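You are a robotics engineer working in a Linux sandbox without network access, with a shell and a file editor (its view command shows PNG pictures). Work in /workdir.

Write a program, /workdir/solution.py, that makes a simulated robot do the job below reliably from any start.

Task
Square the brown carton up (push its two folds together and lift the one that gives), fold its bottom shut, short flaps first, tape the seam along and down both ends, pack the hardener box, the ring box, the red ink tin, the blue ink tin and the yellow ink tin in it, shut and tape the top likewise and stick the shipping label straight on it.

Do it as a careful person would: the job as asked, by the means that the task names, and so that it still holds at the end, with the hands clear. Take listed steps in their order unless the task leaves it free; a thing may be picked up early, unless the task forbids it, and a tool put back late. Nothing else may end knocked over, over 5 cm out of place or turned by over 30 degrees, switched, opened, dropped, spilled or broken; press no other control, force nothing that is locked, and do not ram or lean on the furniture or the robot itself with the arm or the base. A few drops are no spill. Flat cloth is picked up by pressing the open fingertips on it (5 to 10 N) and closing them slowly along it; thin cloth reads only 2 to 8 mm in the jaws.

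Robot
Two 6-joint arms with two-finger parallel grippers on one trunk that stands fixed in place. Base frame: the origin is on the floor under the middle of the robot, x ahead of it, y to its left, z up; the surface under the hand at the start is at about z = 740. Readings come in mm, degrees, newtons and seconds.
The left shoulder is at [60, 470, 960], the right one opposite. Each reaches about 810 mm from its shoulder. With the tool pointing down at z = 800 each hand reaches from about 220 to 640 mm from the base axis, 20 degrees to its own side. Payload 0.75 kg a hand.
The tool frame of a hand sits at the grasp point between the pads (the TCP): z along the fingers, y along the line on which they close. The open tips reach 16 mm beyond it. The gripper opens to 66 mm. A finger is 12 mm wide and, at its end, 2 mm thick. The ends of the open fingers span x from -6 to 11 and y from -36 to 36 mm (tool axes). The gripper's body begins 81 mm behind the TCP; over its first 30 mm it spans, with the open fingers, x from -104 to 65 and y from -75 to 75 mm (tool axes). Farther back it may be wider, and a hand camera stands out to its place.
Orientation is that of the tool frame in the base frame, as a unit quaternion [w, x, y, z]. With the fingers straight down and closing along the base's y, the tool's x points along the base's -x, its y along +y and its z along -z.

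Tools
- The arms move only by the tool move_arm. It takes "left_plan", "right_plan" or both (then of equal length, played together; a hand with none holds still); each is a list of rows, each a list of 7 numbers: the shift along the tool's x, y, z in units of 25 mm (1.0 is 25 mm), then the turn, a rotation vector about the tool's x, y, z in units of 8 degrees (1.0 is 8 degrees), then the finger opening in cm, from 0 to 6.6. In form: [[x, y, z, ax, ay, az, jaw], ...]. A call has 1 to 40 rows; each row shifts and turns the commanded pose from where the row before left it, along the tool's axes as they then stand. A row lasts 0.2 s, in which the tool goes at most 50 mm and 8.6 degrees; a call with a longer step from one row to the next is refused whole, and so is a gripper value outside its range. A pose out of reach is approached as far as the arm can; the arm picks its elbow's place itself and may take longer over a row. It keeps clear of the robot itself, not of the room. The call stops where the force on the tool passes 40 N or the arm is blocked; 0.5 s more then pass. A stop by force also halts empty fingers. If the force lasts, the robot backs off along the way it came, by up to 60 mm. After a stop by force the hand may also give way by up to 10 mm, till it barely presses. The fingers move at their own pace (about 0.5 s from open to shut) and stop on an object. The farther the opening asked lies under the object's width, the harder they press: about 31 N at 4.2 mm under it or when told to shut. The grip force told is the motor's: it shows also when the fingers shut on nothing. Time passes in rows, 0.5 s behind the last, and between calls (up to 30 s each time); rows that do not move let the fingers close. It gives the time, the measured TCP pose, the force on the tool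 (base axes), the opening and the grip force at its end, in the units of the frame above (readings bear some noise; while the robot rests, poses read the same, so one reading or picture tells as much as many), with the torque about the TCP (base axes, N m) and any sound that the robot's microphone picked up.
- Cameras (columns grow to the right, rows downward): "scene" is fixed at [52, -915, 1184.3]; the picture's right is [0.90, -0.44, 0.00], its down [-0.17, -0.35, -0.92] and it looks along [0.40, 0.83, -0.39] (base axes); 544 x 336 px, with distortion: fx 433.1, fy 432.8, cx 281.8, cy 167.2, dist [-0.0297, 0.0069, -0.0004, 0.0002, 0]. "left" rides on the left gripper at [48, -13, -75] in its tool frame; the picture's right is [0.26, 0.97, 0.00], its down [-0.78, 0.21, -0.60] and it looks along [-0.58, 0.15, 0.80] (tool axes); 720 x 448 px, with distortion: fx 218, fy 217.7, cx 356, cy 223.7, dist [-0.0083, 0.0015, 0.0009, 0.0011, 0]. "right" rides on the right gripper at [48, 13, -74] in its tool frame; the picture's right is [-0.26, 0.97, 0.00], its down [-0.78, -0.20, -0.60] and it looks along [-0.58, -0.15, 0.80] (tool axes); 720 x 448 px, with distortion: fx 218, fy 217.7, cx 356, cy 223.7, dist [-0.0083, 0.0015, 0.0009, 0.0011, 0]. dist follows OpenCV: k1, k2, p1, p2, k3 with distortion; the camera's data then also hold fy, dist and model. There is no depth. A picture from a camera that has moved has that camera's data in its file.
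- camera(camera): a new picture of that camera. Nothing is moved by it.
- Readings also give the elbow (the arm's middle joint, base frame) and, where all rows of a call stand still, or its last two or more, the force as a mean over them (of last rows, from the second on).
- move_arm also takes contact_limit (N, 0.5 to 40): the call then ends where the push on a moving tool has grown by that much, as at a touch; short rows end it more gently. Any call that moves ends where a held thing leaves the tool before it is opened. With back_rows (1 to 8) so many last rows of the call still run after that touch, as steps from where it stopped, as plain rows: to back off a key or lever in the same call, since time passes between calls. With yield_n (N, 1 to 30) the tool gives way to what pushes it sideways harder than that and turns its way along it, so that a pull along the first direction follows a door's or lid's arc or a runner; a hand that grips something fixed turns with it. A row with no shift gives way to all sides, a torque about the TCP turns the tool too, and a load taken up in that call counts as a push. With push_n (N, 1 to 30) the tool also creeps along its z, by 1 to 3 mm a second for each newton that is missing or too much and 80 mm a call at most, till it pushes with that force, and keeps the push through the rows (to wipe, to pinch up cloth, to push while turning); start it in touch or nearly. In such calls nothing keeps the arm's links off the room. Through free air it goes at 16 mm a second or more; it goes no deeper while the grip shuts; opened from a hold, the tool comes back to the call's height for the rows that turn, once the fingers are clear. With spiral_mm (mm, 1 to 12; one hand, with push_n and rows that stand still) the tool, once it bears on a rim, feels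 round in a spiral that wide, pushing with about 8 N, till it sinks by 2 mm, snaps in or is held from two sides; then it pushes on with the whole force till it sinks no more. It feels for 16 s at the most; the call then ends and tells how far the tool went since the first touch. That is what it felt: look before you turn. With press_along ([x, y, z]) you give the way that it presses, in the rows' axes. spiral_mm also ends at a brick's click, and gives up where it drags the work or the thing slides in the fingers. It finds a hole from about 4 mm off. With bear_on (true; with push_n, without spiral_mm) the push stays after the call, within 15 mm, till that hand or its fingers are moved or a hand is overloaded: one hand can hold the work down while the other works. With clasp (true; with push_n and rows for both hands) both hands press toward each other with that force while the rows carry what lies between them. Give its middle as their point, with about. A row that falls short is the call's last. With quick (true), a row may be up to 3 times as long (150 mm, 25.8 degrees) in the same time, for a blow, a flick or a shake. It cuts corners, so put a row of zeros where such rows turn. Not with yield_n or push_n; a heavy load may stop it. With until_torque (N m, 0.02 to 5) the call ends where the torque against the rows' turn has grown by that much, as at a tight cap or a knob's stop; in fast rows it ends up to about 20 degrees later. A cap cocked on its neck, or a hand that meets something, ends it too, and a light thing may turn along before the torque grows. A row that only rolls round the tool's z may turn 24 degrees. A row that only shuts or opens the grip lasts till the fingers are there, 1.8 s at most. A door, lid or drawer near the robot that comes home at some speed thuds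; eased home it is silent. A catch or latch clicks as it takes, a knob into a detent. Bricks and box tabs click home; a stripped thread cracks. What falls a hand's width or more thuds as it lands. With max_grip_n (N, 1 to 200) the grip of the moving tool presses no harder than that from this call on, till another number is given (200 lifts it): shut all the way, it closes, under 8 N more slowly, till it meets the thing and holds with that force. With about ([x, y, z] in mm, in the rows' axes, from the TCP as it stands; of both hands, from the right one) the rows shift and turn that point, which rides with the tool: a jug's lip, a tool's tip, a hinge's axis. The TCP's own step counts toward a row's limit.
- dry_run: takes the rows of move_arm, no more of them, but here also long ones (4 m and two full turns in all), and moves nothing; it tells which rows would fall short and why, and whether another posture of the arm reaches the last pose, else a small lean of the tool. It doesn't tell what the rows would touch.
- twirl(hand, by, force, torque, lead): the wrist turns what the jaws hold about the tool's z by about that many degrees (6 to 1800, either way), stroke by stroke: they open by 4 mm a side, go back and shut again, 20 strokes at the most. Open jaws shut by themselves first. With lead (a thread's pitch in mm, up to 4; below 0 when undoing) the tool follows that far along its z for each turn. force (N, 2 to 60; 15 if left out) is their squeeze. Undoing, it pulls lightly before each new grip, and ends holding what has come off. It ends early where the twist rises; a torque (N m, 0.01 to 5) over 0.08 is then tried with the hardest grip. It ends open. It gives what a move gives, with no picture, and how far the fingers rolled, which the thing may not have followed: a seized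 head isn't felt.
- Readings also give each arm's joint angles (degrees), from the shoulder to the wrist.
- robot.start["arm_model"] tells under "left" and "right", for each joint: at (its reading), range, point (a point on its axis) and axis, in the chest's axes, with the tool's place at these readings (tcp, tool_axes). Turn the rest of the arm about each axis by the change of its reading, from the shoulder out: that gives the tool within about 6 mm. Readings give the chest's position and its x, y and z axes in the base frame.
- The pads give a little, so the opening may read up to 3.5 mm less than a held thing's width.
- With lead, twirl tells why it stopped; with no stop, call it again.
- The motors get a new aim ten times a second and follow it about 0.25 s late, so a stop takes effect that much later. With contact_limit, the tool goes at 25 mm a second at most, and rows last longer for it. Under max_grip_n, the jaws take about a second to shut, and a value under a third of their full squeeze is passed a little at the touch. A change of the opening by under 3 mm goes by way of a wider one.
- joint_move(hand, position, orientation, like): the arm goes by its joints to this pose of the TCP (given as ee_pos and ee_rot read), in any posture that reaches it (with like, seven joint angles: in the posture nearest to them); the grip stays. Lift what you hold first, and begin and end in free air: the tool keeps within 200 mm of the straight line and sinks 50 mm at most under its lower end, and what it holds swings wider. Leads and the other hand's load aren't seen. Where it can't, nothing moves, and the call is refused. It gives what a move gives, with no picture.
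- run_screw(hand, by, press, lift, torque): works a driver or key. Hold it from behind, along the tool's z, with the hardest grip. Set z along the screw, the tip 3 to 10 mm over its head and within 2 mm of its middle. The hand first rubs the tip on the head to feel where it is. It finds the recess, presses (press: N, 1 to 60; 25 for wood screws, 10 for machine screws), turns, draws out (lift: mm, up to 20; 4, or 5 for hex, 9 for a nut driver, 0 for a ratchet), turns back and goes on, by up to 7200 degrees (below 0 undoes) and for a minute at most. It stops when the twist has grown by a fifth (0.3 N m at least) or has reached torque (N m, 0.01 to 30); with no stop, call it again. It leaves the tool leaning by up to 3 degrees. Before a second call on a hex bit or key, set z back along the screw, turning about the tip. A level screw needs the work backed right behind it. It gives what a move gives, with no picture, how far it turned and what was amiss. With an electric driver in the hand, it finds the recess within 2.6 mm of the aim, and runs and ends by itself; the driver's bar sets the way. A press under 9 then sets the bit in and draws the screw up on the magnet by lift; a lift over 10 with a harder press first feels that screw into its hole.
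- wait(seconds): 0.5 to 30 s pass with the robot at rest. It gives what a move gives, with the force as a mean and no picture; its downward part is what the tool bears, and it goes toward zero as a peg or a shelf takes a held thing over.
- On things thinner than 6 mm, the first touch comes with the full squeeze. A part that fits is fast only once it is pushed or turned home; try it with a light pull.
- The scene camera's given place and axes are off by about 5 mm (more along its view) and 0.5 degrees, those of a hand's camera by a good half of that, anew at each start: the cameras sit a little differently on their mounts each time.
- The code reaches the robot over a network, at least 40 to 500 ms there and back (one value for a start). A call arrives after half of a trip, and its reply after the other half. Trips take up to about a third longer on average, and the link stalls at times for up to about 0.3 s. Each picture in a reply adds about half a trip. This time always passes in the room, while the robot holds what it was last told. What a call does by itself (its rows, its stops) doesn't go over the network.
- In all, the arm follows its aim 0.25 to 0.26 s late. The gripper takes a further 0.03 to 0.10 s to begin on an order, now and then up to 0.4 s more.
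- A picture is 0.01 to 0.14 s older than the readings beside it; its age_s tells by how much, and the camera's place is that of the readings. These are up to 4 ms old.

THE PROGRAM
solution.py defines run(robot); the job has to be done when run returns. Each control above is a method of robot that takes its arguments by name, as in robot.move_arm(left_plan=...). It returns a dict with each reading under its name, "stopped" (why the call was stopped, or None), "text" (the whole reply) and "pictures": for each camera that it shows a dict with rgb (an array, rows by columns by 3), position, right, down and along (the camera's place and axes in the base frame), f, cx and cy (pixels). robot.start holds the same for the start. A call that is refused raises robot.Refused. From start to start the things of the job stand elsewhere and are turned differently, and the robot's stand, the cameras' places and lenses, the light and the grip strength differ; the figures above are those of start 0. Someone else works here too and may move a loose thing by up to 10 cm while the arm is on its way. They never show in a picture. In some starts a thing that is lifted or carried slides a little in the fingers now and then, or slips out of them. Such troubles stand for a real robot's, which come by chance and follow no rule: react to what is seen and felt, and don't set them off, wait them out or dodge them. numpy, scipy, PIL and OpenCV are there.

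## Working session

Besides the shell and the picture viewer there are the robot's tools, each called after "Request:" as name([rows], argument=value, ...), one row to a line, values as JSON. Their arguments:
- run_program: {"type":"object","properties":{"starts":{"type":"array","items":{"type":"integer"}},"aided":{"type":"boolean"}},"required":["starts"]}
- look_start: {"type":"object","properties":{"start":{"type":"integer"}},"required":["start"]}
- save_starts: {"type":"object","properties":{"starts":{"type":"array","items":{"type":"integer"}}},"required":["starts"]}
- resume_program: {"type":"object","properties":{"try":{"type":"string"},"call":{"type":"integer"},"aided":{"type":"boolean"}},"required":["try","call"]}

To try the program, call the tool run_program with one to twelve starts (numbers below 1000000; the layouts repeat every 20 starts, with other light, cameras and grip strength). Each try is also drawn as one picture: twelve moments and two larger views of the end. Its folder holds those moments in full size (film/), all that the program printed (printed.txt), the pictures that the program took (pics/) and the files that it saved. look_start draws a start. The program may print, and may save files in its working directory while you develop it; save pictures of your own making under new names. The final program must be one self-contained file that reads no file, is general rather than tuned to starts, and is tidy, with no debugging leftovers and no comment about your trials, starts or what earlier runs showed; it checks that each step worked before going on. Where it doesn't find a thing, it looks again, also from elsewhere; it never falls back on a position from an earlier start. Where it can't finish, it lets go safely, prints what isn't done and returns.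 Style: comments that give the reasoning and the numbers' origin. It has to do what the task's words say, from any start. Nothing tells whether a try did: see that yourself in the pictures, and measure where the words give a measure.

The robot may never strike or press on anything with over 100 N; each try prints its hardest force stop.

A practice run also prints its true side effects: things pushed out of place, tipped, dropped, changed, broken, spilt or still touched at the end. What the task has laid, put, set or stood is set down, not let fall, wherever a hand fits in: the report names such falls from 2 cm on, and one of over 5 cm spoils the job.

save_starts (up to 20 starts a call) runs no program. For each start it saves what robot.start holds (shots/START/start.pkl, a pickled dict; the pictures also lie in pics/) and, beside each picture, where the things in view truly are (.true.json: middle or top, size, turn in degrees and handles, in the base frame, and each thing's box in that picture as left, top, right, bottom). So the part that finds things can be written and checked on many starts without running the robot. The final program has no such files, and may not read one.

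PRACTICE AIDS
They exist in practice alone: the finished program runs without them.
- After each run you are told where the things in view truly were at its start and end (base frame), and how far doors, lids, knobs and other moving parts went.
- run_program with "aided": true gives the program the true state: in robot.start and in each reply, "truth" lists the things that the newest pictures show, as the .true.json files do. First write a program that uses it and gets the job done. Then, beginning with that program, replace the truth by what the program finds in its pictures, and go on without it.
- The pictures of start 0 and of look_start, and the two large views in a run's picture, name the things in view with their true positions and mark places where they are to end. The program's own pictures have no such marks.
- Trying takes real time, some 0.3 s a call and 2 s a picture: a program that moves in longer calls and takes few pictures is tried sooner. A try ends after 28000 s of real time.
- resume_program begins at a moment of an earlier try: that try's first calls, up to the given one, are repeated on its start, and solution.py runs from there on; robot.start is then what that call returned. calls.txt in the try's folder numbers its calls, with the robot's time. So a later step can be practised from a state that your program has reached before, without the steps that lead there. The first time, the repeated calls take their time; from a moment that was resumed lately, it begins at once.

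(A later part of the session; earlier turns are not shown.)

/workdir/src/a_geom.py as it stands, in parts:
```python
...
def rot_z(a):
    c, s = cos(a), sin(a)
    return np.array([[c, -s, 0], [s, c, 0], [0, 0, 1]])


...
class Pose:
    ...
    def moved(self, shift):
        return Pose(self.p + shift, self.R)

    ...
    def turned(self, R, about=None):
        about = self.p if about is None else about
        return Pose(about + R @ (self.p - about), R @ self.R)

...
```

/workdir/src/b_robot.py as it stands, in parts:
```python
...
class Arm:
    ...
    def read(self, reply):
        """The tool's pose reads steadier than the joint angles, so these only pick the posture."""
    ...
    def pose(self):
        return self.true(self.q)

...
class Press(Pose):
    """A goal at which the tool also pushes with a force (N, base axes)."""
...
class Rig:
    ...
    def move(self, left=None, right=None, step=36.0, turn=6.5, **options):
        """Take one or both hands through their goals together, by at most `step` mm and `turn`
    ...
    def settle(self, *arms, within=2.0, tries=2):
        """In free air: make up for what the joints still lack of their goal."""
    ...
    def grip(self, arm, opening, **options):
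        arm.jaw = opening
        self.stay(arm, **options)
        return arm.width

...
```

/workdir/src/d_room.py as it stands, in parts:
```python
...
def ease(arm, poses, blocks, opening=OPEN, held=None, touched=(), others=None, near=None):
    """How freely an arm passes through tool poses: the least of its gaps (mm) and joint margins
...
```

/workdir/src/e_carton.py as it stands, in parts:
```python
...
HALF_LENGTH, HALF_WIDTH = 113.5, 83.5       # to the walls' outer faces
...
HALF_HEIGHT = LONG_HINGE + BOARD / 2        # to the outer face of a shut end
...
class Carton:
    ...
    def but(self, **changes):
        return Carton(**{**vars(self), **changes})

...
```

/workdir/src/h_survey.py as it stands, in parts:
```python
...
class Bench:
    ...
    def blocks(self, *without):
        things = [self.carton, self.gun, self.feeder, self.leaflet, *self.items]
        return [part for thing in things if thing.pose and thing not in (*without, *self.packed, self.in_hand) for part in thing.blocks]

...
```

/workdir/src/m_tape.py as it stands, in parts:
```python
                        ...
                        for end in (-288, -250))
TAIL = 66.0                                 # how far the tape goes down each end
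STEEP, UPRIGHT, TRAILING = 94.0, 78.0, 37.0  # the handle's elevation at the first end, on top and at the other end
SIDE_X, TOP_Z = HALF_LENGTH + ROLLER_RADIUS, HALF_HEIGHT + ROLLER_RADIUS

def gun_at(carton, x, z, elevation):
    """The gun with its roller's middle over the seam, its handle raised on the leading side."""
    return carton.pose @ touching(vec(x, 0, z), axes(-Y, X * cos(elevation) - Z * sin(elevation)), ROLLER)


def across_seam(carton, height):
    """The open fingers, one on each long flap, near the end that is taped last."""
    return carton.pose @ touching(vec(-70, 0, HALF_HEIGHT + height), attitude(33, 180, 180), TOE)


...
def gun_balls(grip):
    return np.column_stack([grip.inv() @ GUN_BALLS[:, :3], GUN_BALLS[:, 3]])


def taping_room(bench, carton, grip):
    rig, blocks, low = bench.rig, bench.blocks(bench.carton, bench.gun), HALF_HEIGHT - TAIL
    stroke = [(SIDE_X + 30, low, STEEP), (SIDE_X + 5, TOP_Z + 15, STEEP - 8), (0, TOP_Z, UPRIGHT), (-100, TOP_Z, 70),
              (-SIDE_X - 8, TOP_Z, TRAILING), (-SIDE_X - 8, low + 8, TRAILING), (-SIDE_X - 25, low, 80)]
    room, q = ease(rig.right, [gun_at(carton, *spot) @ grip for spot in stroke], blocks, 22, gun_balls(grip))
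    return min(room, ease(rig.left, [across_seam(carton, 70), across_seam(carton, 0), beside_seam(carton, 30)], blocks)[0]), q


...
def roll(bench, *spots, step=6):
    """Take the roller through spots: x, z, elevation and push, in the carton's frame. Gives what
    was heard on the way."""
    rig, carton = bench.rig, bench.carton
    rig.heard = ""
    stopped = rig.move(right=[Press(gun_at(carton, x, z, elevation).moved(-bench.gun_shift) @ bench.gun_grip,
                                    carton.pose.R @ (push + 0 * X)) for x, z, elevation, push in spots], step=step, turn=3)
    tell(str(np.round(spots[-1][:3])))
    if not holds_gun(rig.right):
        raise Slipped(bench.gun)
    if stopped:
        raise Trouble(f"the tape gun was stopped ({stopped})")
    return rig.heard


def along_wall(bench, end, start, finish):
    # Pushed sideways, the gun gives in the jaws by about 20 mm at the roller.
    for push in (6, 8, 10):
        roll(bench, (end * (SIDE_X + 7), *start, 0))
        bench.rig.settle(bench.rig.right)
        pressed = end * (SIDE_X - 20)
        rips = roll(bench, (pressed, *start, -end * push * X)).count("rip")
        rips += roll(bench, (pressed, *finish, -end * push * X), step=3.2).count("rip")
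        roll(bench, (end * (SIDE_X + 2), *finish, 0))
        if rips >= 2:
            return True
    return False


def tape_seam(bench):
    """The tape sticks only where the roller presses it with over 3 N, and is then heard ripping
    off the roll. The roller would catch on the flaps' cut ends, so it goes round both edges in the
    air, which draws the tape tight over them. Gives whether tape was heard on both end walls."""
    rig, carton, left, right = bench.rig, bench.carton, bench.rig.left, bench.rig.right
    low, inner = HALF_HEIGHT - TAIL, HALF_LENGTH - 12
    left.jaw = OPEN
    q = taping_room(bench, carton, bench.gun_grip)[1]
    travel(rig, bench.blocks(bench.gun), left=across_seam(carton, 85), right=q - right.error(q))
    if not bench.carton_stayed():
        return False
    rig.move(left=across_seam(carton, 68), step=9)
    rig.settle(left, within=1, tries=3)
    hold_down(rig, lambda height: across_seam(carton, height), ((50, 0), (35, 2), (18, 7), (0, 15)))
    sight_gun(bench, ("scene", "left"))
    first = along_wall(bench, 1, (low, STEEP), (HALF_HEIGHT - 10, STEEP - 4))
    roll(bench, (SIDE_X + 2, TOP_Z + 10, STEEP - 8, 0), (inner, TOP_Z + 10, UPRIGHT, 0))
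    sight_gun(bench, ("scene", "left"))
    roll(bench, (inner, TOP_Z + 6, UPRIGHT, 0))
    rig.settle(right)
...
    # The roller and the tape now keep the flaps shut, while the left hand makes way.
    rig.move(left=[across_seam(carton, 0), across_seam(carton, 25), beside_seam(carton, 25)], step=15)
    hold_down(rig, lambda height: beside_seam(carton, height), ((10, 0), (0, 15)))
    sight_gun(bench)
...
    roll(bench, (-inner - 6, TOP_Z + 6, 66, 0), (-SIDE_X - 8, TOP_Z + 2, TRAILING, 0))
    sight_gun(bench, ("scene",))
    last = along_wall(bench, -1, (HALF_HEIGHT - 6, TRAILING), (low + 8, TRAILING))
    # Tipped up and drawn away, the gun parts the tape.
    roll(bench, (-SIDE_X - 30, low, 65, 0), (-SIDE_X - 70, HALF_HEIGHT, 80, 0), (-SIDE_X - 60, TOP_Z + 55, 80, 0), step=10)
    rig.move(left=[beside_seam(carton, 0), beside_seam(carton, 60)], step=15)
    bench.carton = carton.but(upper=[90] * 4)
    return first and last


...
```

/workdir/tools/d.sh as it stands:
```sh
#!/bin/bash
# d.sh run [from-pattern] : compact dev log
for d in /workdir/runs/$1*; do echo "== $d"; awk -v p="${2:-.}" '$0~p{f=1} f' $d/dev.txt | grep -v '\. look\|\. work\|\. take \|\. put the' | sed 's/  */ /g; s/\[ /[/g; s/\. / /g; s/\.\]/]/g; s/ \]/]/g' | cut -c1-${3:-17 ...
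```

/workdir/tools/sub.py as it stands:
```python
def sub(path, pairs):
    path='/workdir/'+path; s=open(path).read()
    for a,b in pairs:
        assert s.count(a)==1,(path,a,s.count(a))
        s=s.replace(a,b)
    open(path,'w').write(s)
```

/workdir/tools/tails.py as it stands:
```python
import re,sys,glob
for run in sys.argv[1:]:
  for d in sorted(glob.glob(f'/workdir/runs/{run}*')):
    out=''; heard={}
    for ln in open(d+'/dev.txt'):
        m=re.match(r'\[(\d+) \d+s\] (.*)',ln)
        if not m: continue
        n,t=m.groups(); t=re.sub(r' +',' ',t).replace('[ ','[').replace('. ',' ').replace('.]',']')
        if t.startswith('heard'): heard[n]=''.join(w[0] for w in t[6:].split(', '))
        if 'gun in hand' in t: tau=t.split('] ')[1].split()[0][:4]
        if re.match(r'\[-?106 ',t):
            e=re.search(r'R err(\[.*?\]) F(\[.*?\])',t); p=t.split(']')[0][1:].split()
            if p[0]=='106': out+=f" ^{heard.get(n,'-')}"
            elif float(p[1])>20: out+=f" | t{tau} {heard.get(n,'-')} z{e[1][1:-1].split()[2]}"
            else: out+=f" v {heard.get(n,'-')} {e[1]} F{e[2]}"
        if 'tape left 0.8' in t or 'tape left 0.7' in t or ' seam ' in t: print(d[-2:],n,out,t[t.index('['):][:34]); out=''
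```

```bash
cd /workdir && cat > tmp/e.py <<'EOF'
exec(open('tools/sub.py').read())
s=open('src/m_tape.py').read()
a=s.index('def along_wall'); b=s.index('def tape_seam')
s=s[:a]+'''def along_wall(bench, end, *spots):
    """Roll between two depths under the top, at their elevations. Gives whether two stretches of
    tape were heard in a row; till then it is tried again, harder and farther down."""
    heard = ""
    for push, deeper in ((6, 1), (7.5, 1.15), (9, 1.25)):
        start, finish = ((HALF_HEIGHT - deeper * depth, elevation) for depth, elevation in spots)
        roll(bench, (end * (SIDE_X + 7), *start, 0))
        bench.rig.settle(bench.rig.right)
        heard += roll(bench, (end * SIDE_X, *start, -end * push * X), step=3)
        heard += roll(bench, (end * SIDE_X, *finish, -end * push * X), step=3)
        roll(bench, (end * (SIDE_X + 2), *finish, 0), step=3)
        if re.search(r"rip\\W*rip", heard):
            return True
    return False


'''+s[b:]
open('src/m_tape.py','w').write(s)
sub('src/m_tape.py',[
('''TAIL = 66.0                                 # how far the tape goes down each end
STEEP, UPRIGHT, TRAILING = 94.0, 78.0, 37.0  # the handle's elevation at the first end, on top and at the other end
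''','''FIRST_TAIL, LAST_TAIL = 54.0, 64.0          # how far under the top the roller starts and ends
# The handle's elevation at the first end, on top and at the other end, where the blade would meet
# the wall from 46 degrees on.
STEEP, UPRIGHT, TRAILING = 87.0, 78.0, 34.0
PRIED = 1.1     # degrees that the gun turns in the jaws for each newton that it pushes on a wall
'''),
('''def across_seam(''','''def hand_at(carton, grip, x, z, elevation, push=0):
    push = push + np.zeros(3)
    return Press(gun_at(carton, x, z, elevation) @ grip.turned(rot_z(PRIED * push[0])), carton.pose.R @ push)


def across_seam('''),
('''    rig, blocks, low = bench.rig, bench.blocks(bench.carton, bench.gun), HALF_HEIGHT - TAIL
    stroke = [(SIDE_X + 30, low, STEEP), (SIDE_X + 5, TOP_Z + 15, STEEP - 8), (0, TOP_Z, UPRIGHT), (-100, TOP_Z, 70),
              (-SIDE_X - 8, TOP_Z, TRAILING), (-SIDE_X - 8, low + 8, TRAILING), (-SIDE_X - 25, low, 80)]
    room, q = ease(rig.right, [gun_at(carton, *spot) @ grip for spot in stroke], blocks, 22, gun_balls(grip))
''','''    rig, blocks, low = bench.rig, bench.blocks(bench.carton, bench.gun), HALF_HEIGHT - LAST_TAIL
    stroke = [(SIDE_X + 35, low, STEEP), (SIDE_X, HALF_HEIGHT - 12, STEEP - 4, -6 * X), (SIDE_X + 5, TOP_Z + 15, STEEP - 4),
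              (0, TOP_Z, UPRIGHT), (-100, TOP_Z, 70), (-SIDE_X - 8, TOP_Z, TRAILING), (-SIDE_X, low, TRAILING, 6 * X),
              (-SIDE_X - 25, low, 80)]
    room, q = ease(rig.right, [hand_at(carton, grip, *spot) for spot in stroke], blocks, 22, gun_balls(grip))
'''),
('''    rig, carton = bench.rig, bench.carton
    rig.heard = ""
    stopped = rig.move(right=[Press(gun_at(carton, x, z, elevation).moved(-bench.gun_shift) @ bench.gun_grip,
                                    carton.pose.R @ (push + 0 * X)) for x, z, elevation, push in spots], step=step, turn=3)
''','''    rig, carton = bench.rig, bench.carton.but(pose=bench.carton.pose.moved(-bench.gun_shift))
    rig.heard = ""
    stopped = rig.move(right=[hand_at(carton, bench.gun_grip, *spot) for spot in spots], step=step, turn=min(step / 2, 3))
'''),
('''    low, inner = HALF_HEIGHT - TAIL, HALF_LENGTH - 12
''','''    low, inner = HALF_HEIGHT - LAST_TAIL, HALF_LENGTH - 12
'''),
('along_wall(bench, 1, (low, STEEP), (HALF_HEIGHT - 10, STEEP - 4))','along_wall(bench, 1, (FIRST_TAIL, STEEP), (13, STEEP - 4))'),
('(SIDE_X + 2, TOP_Z + 10, STEEP - 8, 0)','(SIDE_X + 2, TOP_Z + 10, STEEP - 4, 0)'),
('along_wall(bench, -1, (HALF_HEIGHT - 6, TRAILING), (low + 8, TRAILING))','along_wall(bench, -1, (20, TRAILING), (LAST_TAIL, TRAILING))'),
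])
s=open('src/m_tape.py').read()
import re
s=re.sub(r'(roll\(bench, .*)',lambda m:m[1].replace(', 0)',')'),s)
open('src/m_tape.py','w').write(s)
EOF
python3 tmp/e.py; grep -n "roll(bench" src/m_tape.py; sed -i "s/-?106 /-?126 /; s/p\[0\]=='106'/p[0]=='126'/" tools/tails.py
tools/d.sh 065_start26 'CHECKPOINT long2' 220 | sed 's/| C.*//'; tools/d.sh 065_start30 'CHECKPOINT long ' 150 | head -30
```

```text
156:def roll(bench, *spots, step=6):
176:        roll(bench, (end * (SIDE_X + 7), *start))
178:        heard += roll(bench, (end * SIDE_X, *start, -end * push * X), step=3)
179:        heard += roll(bench, (end * SIDE_X, *finish, -end * push * X), step=3)
180:        roll(bench, (end * (SIDE_X + 2), *finish), step=3)
202:    roll(bench, (SIDE_X + 2, TOP_Z + 10, STEEP - 4), (inner, TOP_Z + 10, UPRIGHT))
204:    roll(bench, (inner, TOP_Z + 6, UPRIGHT))
206:    roll(bench, (inner, TOP_Z, UPRIGHT, -10 * Z), (15, TOP_Z, UPRIGHT, -10 * Z))
211:    roll(bench, (-inner - 6, TOP_Z, 66, -10 * Z))
212:    roll(bench, (-inner - 6, TOP_Z + 6, 66), (-SIDE_X - 8, TOP_Z + 2, TRAILING))
216:    roll(bench, (-SIDE_X - 30, low, 65), (-SIDE_X - 70, HALF_HEIGHT, 80), (-SIDE_X - 60, TOP_Z + 55, 80), step=10)
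== /workdir/runs/065_start26
[517 1013s] CHECKPOINT long2 wall=816
[520 1022s]  tape gun 0.63 [0.2 0.1 0]
[529 1036s]  gun in hand 0.82 [-204.9 32.1 23] 47.38 [145.5 36.6 143.4] [2.7 -2.6 1]
[530 1045s] stopped: stopped in row 32 (right hand): the held thing left the tool; the commanded pose is now the measured one
[530 1045s] TROUBLE line done tape_end tape_seam travel follow <run_path>.Trouble: an arm was stopped on its way (stopped in row 32 (right hand): the held thing left the tool; the commanded pose is now the measured one)
[542 1072s]  tape gun 0.00 [0 0 0]
[548 1090s] TROUBLE line done tape_end take_gun stayed find <run_path>.Trouble: the tape gun was not found
[553 1103s]  tape gun 0.00 [0 0 0]
[559 1121s] TROUBLE line done tape_end take_gun stayed find <run_path>.Trouble: the tape gun was not found
== /workdir/runs/065_start30
[182 306s] CHECKPOINT long wall=254
[185 309s]  tape gun 0.80 [-0.9 -4.9 0]
[186 311s] right hand out of reach, approached as far as the arm can: row 3 (row 3: the arm would meet the robot's body; short by 5.0 mm and 0.0 degre
[187 312s] right hand out of reach, approached as far as the arm can: row 1 (row 1: the arm would meet the robot's body; short by 14.0 mm and 1.0 degr
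[193 316s]  tape gun 0.65 [1.2 -0.6 0]
[194 318s] right hand out of reach, approached as far as the arm can: row 4 (row 4: the arm would meet the robot's body; short by 10.0 mm and 0.0 degr
[195 319s] right hand out of reach, approached as far as the arm can: row 1 (row 1: the arm would meet the robot's body; short by 14.0 mm and 1.0 degr
[201 324s]  tape gun 0.79 [-0.2 0.8 0]
[202 326s] right hand out of reach, approached as far as the arm can: row 4 (row 4: the arm would meet the robot's body; short by 9.0 mm and 0.0 degre
[203 327s] right hand out of reach, approached as far as the arm can: row 1 (row 1: the arm would meet the robot's body; short by 13.0 mm and 1.0 degr
[209 332s]  tape gun 0.77 [0 -0.3 0]
[210 334s] right hand out of reach, approached as far as the arm can: row 5 (row 5: the arm would meet the robot's body; short by 11.0 mm and 0.0 degr
[211 335s] right hand out of reach, approached as far as the arm can: row 1 (row 1: the arm would meet the robot's body; short by 13.0 mm and 1.0 degr
[217 340s]  tape gun 0.78 [-0.4 0.4 0]
[218 342s] right hand out of reach, approached as far as the arm can: row 4 (row 4: the arm would meet the robot's body; short by 7.0 mm and 0.0 degre
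[219 342s] right hand out of reach, approached as far as the arm can: row 1 (row 1: the arm would meet the robot's body; short by 13.0 mm and 1.0 degr
[222 346s] TROUBLE line done tape_end take_gun <run_path>.Trouble: the tape gun could not be picked up
[227 349s]  tape gun 0.78 [0.3 -0.1 0]
[228 351s] right hand out of reach, approached as far as the arm can: row 4 (row 4: the arm would meet the robot's body; short by 11.0 mm and 0.0 degr
[229 352s] right hand out of reach, approached as far as the arm can: row 1 (row 1: the arm would meet the robot's body; short by 13.0 mm and 1.0 degr
[235 356s]  tape gun 0.77 [0.6 2.1 0]
[236 358s] right hand out of reach, approached as far as the arm can: row 4 (row 4: the arm would meet the robot's body; short by 11.0 mm and 0.0 degr
[237 359s] right hand out of reach, approached as far as the arm can: row 1 (row 1: the arm would meet the robot's body; short by 13.0 mm and 1.0 degr
[243 363s]  tape gun 0.77 [-0.8 -1.9 0]
[244 365s] right hand out of reach, approached as far as the arm can: row 4 (row 4: the arm would meet the robot's body; short by 11.0 mm and 0.0 degr
[245 366s] right hand out of reach, approached as far as the arm can: row 1 (row 1: the arm would meet the robot's body; short by 13.0 mm and 1.0 degr
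[251 371s]  tape gun 0.69 [0 0.2 0]
[252 373s] right hand out of reach, approached as far as the arm can: row 4 (row 4: the arm would meet the robot's body; short by 4.0 mm and 0.0 degre
[253 374s] right hand out of reach, approached as far as the arm can: row 1 (row 1: the arm would meet the robot's body; short by 14.0 mm and 1.0 degr
```

```bash
cd /workdir; ls; wc -l src/*.py
```

```text
__pycache__
build.sh
exp
final.sh
old
pics
runs
shots
solution.py
src
start0
tmp
tools
   175 src/a_geom.py
   275 src/b_robot.py
   122 src/c_view.py
   223 src/d_room.py
   139 src/dev.py
    77 src/e_carton.py
   183 src/f_fit.py
   106 src/g_things.py
   241 src/h_survey.py
   180 src/i_items.py
   144 src/j_square.py
   126 src/k_turn.py
   115 src/l_flaps.py
   253 src/m_tape.py
   140 src/n_pack.py
   153 src/o_label.py
    94 src/p_job.py
  2746 total
```

```bash
cd /workdir; cat src/m_tape.py
```

```text
# ----------------------------------------------------------------------------------------------
# Taping. The right hand runs the gun up the +x end wall, along the seam and down the other end.
# ----------------------------------------------------------------------------------------------

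ROLLER, ROLLER_RADIUS = vec(0, 0, 31), 12.0
GUN_WEIGHT = vec(-120, 45, 29)              # where its 4 N act
# The tool in the gun's frame, taken as flat as the table allows. Lifted, the gun then swings in
# the jaws by up to 20 degrees, at which its handle bears on the hand.
GUN_TAKEN = Pose((-203, 33.5, 22), axes(X * sin(38) - Z * cos(38), X))
GUN_SWUNG = [GUN_TAKEN.turned(rot_y(-swing), GUN_TAKEN @ (12 * Z)) for swing in (2, 11, 20)]
GUN_BALLS = np.array([(0, 0, 15, 14), (0, 0, 43, 14), (-35, 15, 19, 25), (-105.5, 59, 29, 60)]
                     + [(x, 34, 29, 20) for x in (-185, -215, -245, -278)], float)
HUB, ROLL = drum(-105.5, 59, 36.5, [55.3]), drum(-105.5, 59, 54.6, [7, 55.5])
# The handle with its rounded edges, and the part of it that lies ahead of the hand's camera.
HANDLE, HANDLE_FRONT = (np.vstack([corner + 4 * SPHERE for corner in slab((end, -166), (26.6, 40.4), (18.4, 40))])
                        for end in (-288, -250))
FIRST_TAIL, LAST_TAIL = 54.0, 64.0          # how far under the top the roller starts and ends
# The handle's elevation at the first end, on top and at the other end, where the blade would meet
# the wall from 46 degrees on.
STEEP, UPRIGHT, TRAILING = 87.0, 78.0, 34.0
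PRIED = 1.1     # degrees that the gun turns in the jaws for each newton that it pushes on a wall
SIDE_X, TOP_Z = HALF_LENGTH + ROLLER_RADIUS, HALF_HEIGHT + ROLLER_RADIUS


def gun_at(carton, x, z, elevation):
    """The gun with its roller's middle over the seam, its handle raised on the leading side."""
    return carton.pose @ touching(vec(x, 0, z), axes(-Y, X * cos(elevation) - Z * sin(elevation)), ROLLER)


def hand_at(carton, grip, x, z, elevation, push=0):
    push = push + np.zeros(3)
    return Press(gun_at(carton, x, z, elevation) @ grip.turned(rot_z(PRIED * push[0])), carton.pose.R @ push)


def across_seam(carton, height):
    """The open fingers, one on each long flap, near the end that is taped last."""
    return carton.pose @ touching(vec(-70, 0, HALF_HEIGHT + height), attitude(33, 180, 180), TOE)


def beside_seam(carton, height):
    return carton.pose @ touching(vec(-20, 60, HALF_HEIGHT + height), attitude(33, 90, 270), HEEL)


def gun_balls(grip):
    return np.column_stack([grip.inv() @ GUN_BALLS[:, :3], GUN_BALLS[:, 3]])


def taping_room(bench, carton, grip):
    rig, blocks, low = bench.rig, bench.blocks(bench.carton, bench.gun), HALF_HEIGHT - LAST_TAIL
    stroke = [(SIDE_X + 35, low, STEEP), (SIDE_X, HALF_HEIGHT - 12, STEEP - 4, -6 * X), (SIDE_X + 5, TOP_Z + 15, STEEP - 4),
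              (0, TOP_Z, UPRIGHT), (-100, TOP_Z, 70), (-SIDE_X - 8, TOP_Z, TRAILING), (-SIDE_X, low, TRAILING, 6 * X),
              (-SIDE_X - 25, low, 80)]
    room, q = ease(rig.right, [hand_at(carton, grip, *spot) for spot in stroke], blocks, 22, gun_balls(grip))
    return min(room, ease(rig.left, [across_seam(carton, 70), across_seam(carton, 0), beside_seam(carton, 30)], blocks)[0]), q


def taping_place(bench, carton):
    """Once its bottom is shut, the carton is also to be labelled there."""
    options = []
    for place in product(range(325, 410, 15), range(-120, -55, 15), (-22, -28, -34, -40)):
        carton = carton.at(*place)
        room = min(footing(bench, carton), pinch_plan(bench, [carton])[0] + 5,
                   *(taping_room(bench, carton, grip)[0] for grip in GUN_SWUNG[::2]))
        options.append((room - np.linalg.norm(place - vec(365, -85, -26)) / 15, vec(*place)))
    if carton.lower[0]:
        options = [(min(room, label_plan(bench, carton.but(upper=[90] * 4).at(*place))[0]) + room / 20, place)
                   for room, place in options if room > -5]
    return best(options, "tape the carton", -5)[0]


def holds_gun(arm):
    return 15 < arm.width < 34


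def sight_gun(bench, cameras=(), guesses=None):
    """Find where the gun sits in the jaws and, with other cameras, where the loaded hand is."""
    rig, arm, options = bench.rig, bench.rig.right, []
    if not holds_gun(arm):
        raise Slipped(bench.gun)
    own, others = rig.look("right"), [rig.look(camera) for camera in cameras]
    own.free[:] = 1
    for guess in guesses or [bench.gun_grip]:
        def in_hand(numbers):
            return Pose(numbers[:3], from_rotvec(numbers[3:6])) @ guess.inv()

        def parts(numbers):
            read = own.tool @ in_hand(numbers)
            true = read.moved(numbers[6:])
            return [([own], "red", [read @ HUB, read @ HANDLE_FRONT]), (others[:1], "red", [true @ HUB, true @ HANDLE]),
                    (others[1:], "red", [true @ HANDLE]), (others[1:], "tape", [true @ ROLL])]

        numbers, agreement = fit(parts, np.r_[np.zeros(6), bench.gun_shift], [8, 2, 8, 3, 6, 3, 5, 5, 5],
                                 bench.carton.but(upper=[90] * 4).blocks, reaches=(14, 9, 5, 3))
        options.append((agreement, in_hand(numbers).inv(), numbers[6:]))
    agreement, grip, shift = roomiest(options)
    note("gun in hand", (agreement, grip.p, atan2(grip.R[0, 2], -grip.R[2, 2]), grip.inv() @ ROLLER, shift))
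    if agreement < 0.5 and not guesses:
        return sight_gun(bench, cameras, GUN_SWUNG)
    bench.gun_grip, bench.gun_shift, arm.held = grip, shift, gun_balls(grip)
    arm.touch_point, arm.load_point = grip.inv() @ ROLLER, grip.inv() @ GUN_WEIGHT


def take_gun(bench):
    rig, arm, gun = bench.rig, bench.rig.right, bench.gun
    for _ in range(5):
        arm.jaw = 50
        travel(rig, bench.blocks(), right=(gun.pose @ GUN_TAKEN).moved(90 * Z))
        before = gun.pose
        if not bench.stayed(gun, [rig.look("right"), rig.look("scene")]):
            if np.linalg.norm(gun.pose @ GUN_WEIGHT - before @ GUN_WEIGHT) > 25:
                bench.gun_home = None       # someone has given it a new place
            continue
        bench.gun_home = bench.gun_home or gun.pose
        grasp = gun.pose @ GUN_TAKEN
        for height in (35, 0):
            rig.move(right=grasp.moved(height * Z), step=12)
            rig.settle(arm)
        rig.grip(arm, 0, max_grip_n=200)
        if holds_gun(arm):
            arm.load, arm.load_point = 4.0, GUN_TAKEN.inv() @ GUN_WEIGHT
            rig.move(right=grasp.moved(80 * Z), step=10)
            rig.move(right=grasp.moved(120 * Z))
            if holds_gun(arm):
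                return sight_gun(bench, guesses=GUN_SWUNG)
        arm.load = 0.0
        rig.grip(arm, OPEN)
        rig.move(right=grasp.moved(120 * Z))
    raise Trouble("the tape gun could not be picked up")


def put_gun_back(bench):
    """Its head meets the table first, and it swings back in the jaws as the hand goes on down."""
    rig, arm, gun = bench.rig, bench.rig.right, bench.gun
    gun.pose = bench.gun_home
    grasp = gun.pose @ GUN_TAKEN
    travel(rig, bench.blocks(gun), right=grasp.moved(115 * Z))
    if not holds_gun(arm):
        raise Slipped(gun)
    rig.settle(arm)
    rig.move(right=grasp.moved(60 * Z), step=8)
    arm.load, arm.held, arm.touch_point = 0.0, None, TIP * Z
    rig.move(right=[grasp.moved(10 * Z), Press(grasp, -3 * Z)], step=8)
    tell("gun down")
    rig.grip(arm, 50)
    rig.move(right=arm.pose.moved(90 * Z), step=15)
    bench.stayed(gun, [rig.look("right"), rig.look("scene")])


def hold_down(rig, pose, heights):
    """The left hand comes down on pose(height), harder and harder."""
    rig.work(left=[Press(pose(height), -push * Z) for height, push in heights])


def roll(bench, *spots, step=6):
    """Take the roller through spots: x, z, elevation and push, in the carton's frame. Gives what
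    was heard on the way."""
    rig, carton = bench.rig, bench.carton.but(pose=bench.carton.pose.moved(-bench.gun_shift))
    rig.heard = ""
    stopped = rig.move(right=[hand_at(carton, bench.gun_grip, *spot) for spot in spots], step=step, turn=min(step / 2, 3))
    tell(str(np.round(spots[-1][:3])))
    if not holds_gun(rig.right):
        raise Slipped(bench.gun)
    if stopped:
        raise Trouble(f"the tape gun was stopped ({stopped})")
    return rig.heard


def along_wall(bench, end, *spots):
    """Roll between two depths under the top, at their elevations. Gives whether two stretches of
    tape were heard in a row; till then it is tried again, harder and farther down."""
    heard = ""
    for push, deeper in ((6, 1), (7.5, 1.15), (9, 1.25)):
        start, finish = ((HALF_HEIGHT - deeper * depth, elevation) for depth, elevation in spots)
        roll(bench, (end * (SIDE_X + 7), *start))
        bench.rig.settle(bench.rig.right)
        heard += roll(bench, (end * SIDE_X, *start, -end * push * X), step=3)
        heard += roll(bench, (end * SIDE_X, *finish, -end * push * X), step=3)
        roll(bench, (end * (SIDE_X + 2), *finish), step=3)
        if re.search(r"rip\W*rip", heard):
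            return True
    return False


def tape_seam(bench):
    """The tape sticks only where the roller presses it with over 3 N, and is then heard ripping
    off the roll. The roller would catch on the flaps' cut ends, so it goes round both edges in the
    air, which draws the tape tight over them. Gives whether tape was heard on both end walls."""
    rig, carton, left, right = bench.rig, bench.carton, bench.rig.left, bench.rig.right
    low, inner = HALF_HEIGHT - LAST_TAIL, HALF_LENGTH - 12
    left.jaw = OPEN
    q = taping_room(bench, carton, bench.gun_grip)[1]
    travel(rig, bench.blocks(bench.gun), left=across_seam(carton, 85), right=q - right.error(q))
    if not bench.carton_stayed():
        return False
    rig.move(left=across_seam(carton, 68), step=9)
    rig.settle(left, within=1, tries=3)
    hold_down(rig, lambda height: across_seam(carton, height), ((50, 0), (35, 2), (18, 7), (0, 15)))
    sight_gun(bench, ("scene", "left"))
    first = along_wall(bench, 1, (FIRST_TAIL, STEEP), (13, STEEP - 4))
    roll(bench, (SIDE_X + 2, TOP_Z + 10, STEEP - 4), (inner, TOP_Z + 10, UPRIGHT))
    sight_gun(bench, ("scene", "left"))
    roll(bench, (inner, TOP_Z + 6, UPRIGHT))
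    rig.settle(right)
    roll(bench, (inner, TOP_Z, UPRIGHT, -10 * Z), (15, TOP_Z, UPRIGHT, -10 * Z))
    # The roller and the tape now keep the flaps shut, while the left hand makes way.
    rig.move(left=[across_seam(carton, 0), across_seam(carton, 25), beside_seam(carton, 25)], step=15)
    hold_down(rig, lambda height: beside_seam(carton, height), ((10, 0), (0, 15)))
    sight_gun(bench)
    roll(bench, (-inner - 6, TOP_Z, 66, -10 * Z))
    roll(bench, (-inner - 6, TOP_Z + 6, 66), (-SIDE_X - 8, TOP_Z + 2, TRAILING))
    sight_gun(bench, ("scene",))
    last = along_wall(bench, -1, (20, TRAILING), (LAST_TAIL, TRAILING))
    # Tipped up and drawn away, the gun parts the tape.
    roll(bench, (-SIDE_X - 30, low, 65), (-SIDE_X - 70, HALF_HEIGHT, 80), (-SIDE_X - 60, TOP_Z + 55, 80), step=10)
    rig.move(left=[beside_seam(carton, 0), beside_seam(carton, 60)], step=15)
    bench.carton = carton.but(upper=[90] * 4)
    return first and last


def tape_share(carton, view, face, stretch):
    """On how much of a stretch along a face's x the view shows tape: some colour differs from
    the card's to both sides by 12 %. None if the view does not show the face."""
    along, across = np.meshgrid(np.arange(*stretch, 4.0), np.arange(-40, 41, 4.0))
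    points = carton.pose @ face @ np.stack([along, across, 0 * along], -1)
    pixels, off = view.project(points), np.abs(across[:, 0])
    facing = unit(view.pose.p - points.mean((0, 1))) @ (carton.pose @ face).R[:, 2]
    if facing < 0.3 or (view.inside(pixels) * sample(view.free, pixels)).mean() < 0.9:
        return None
    colours = np.log(sample(np.float32(view.rgb), pixels) + 2)
    contrast = np.abs(np.median(colours[off < 13], axis=0) - np.median(colours[off > 31], axis=0)).max(1)
    note("tape", (view.camera, facing, contrast[::1 + len(contrast) // 14] * 100))
    return np.mean(contrast > 0.12)


def tape_shown(bench):
    """Whether the long flaps stay shut with tape along their seam, and whether no end wall is seen
    without tape on its upper 45 mm. The seam is judged in the best view, since tape may glare."""
    rig, views = bench.rig, bench.views_round(bench.carton.pose.p)
    carton, ends, others = bench.sight_standing((1, 1, 15, 15), views), {}, None
    seam = max(tape_share(carton, view, Pose(HALF_HEIGHT * Z), (-100, 101)) or 0 for view in views)
    if min(carton.upper[2:]) < 70 or seam < 0.85:
        return False, False
    for side, k in END_OF.items():
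        # Only between the fingers can a camera look so nearly level with the tool pointing down.
        arm, wall = rig.arms[side], carton.wall(k)
        ends[side] = bench.viewpoint(arm, wall @ (25 * Z), wall.yaw, 55, 230, others, unit(-15 * Z - arm.eye.p))
        others = balls_of(arm, ends[side])
    travel(rig, bench.blocks(), **ends)
    tails = [tape_share(carton, rig.look(side), Pose(R=rot_z(180 * k)) @ Pose((HALF_LENGTH, 0, HALF_HEIGHT), rot_y(90)), (9, 46))
             for side, k in END_OF.items()]
    return True, all(share is None or share > 0.65 for share in tails)
```

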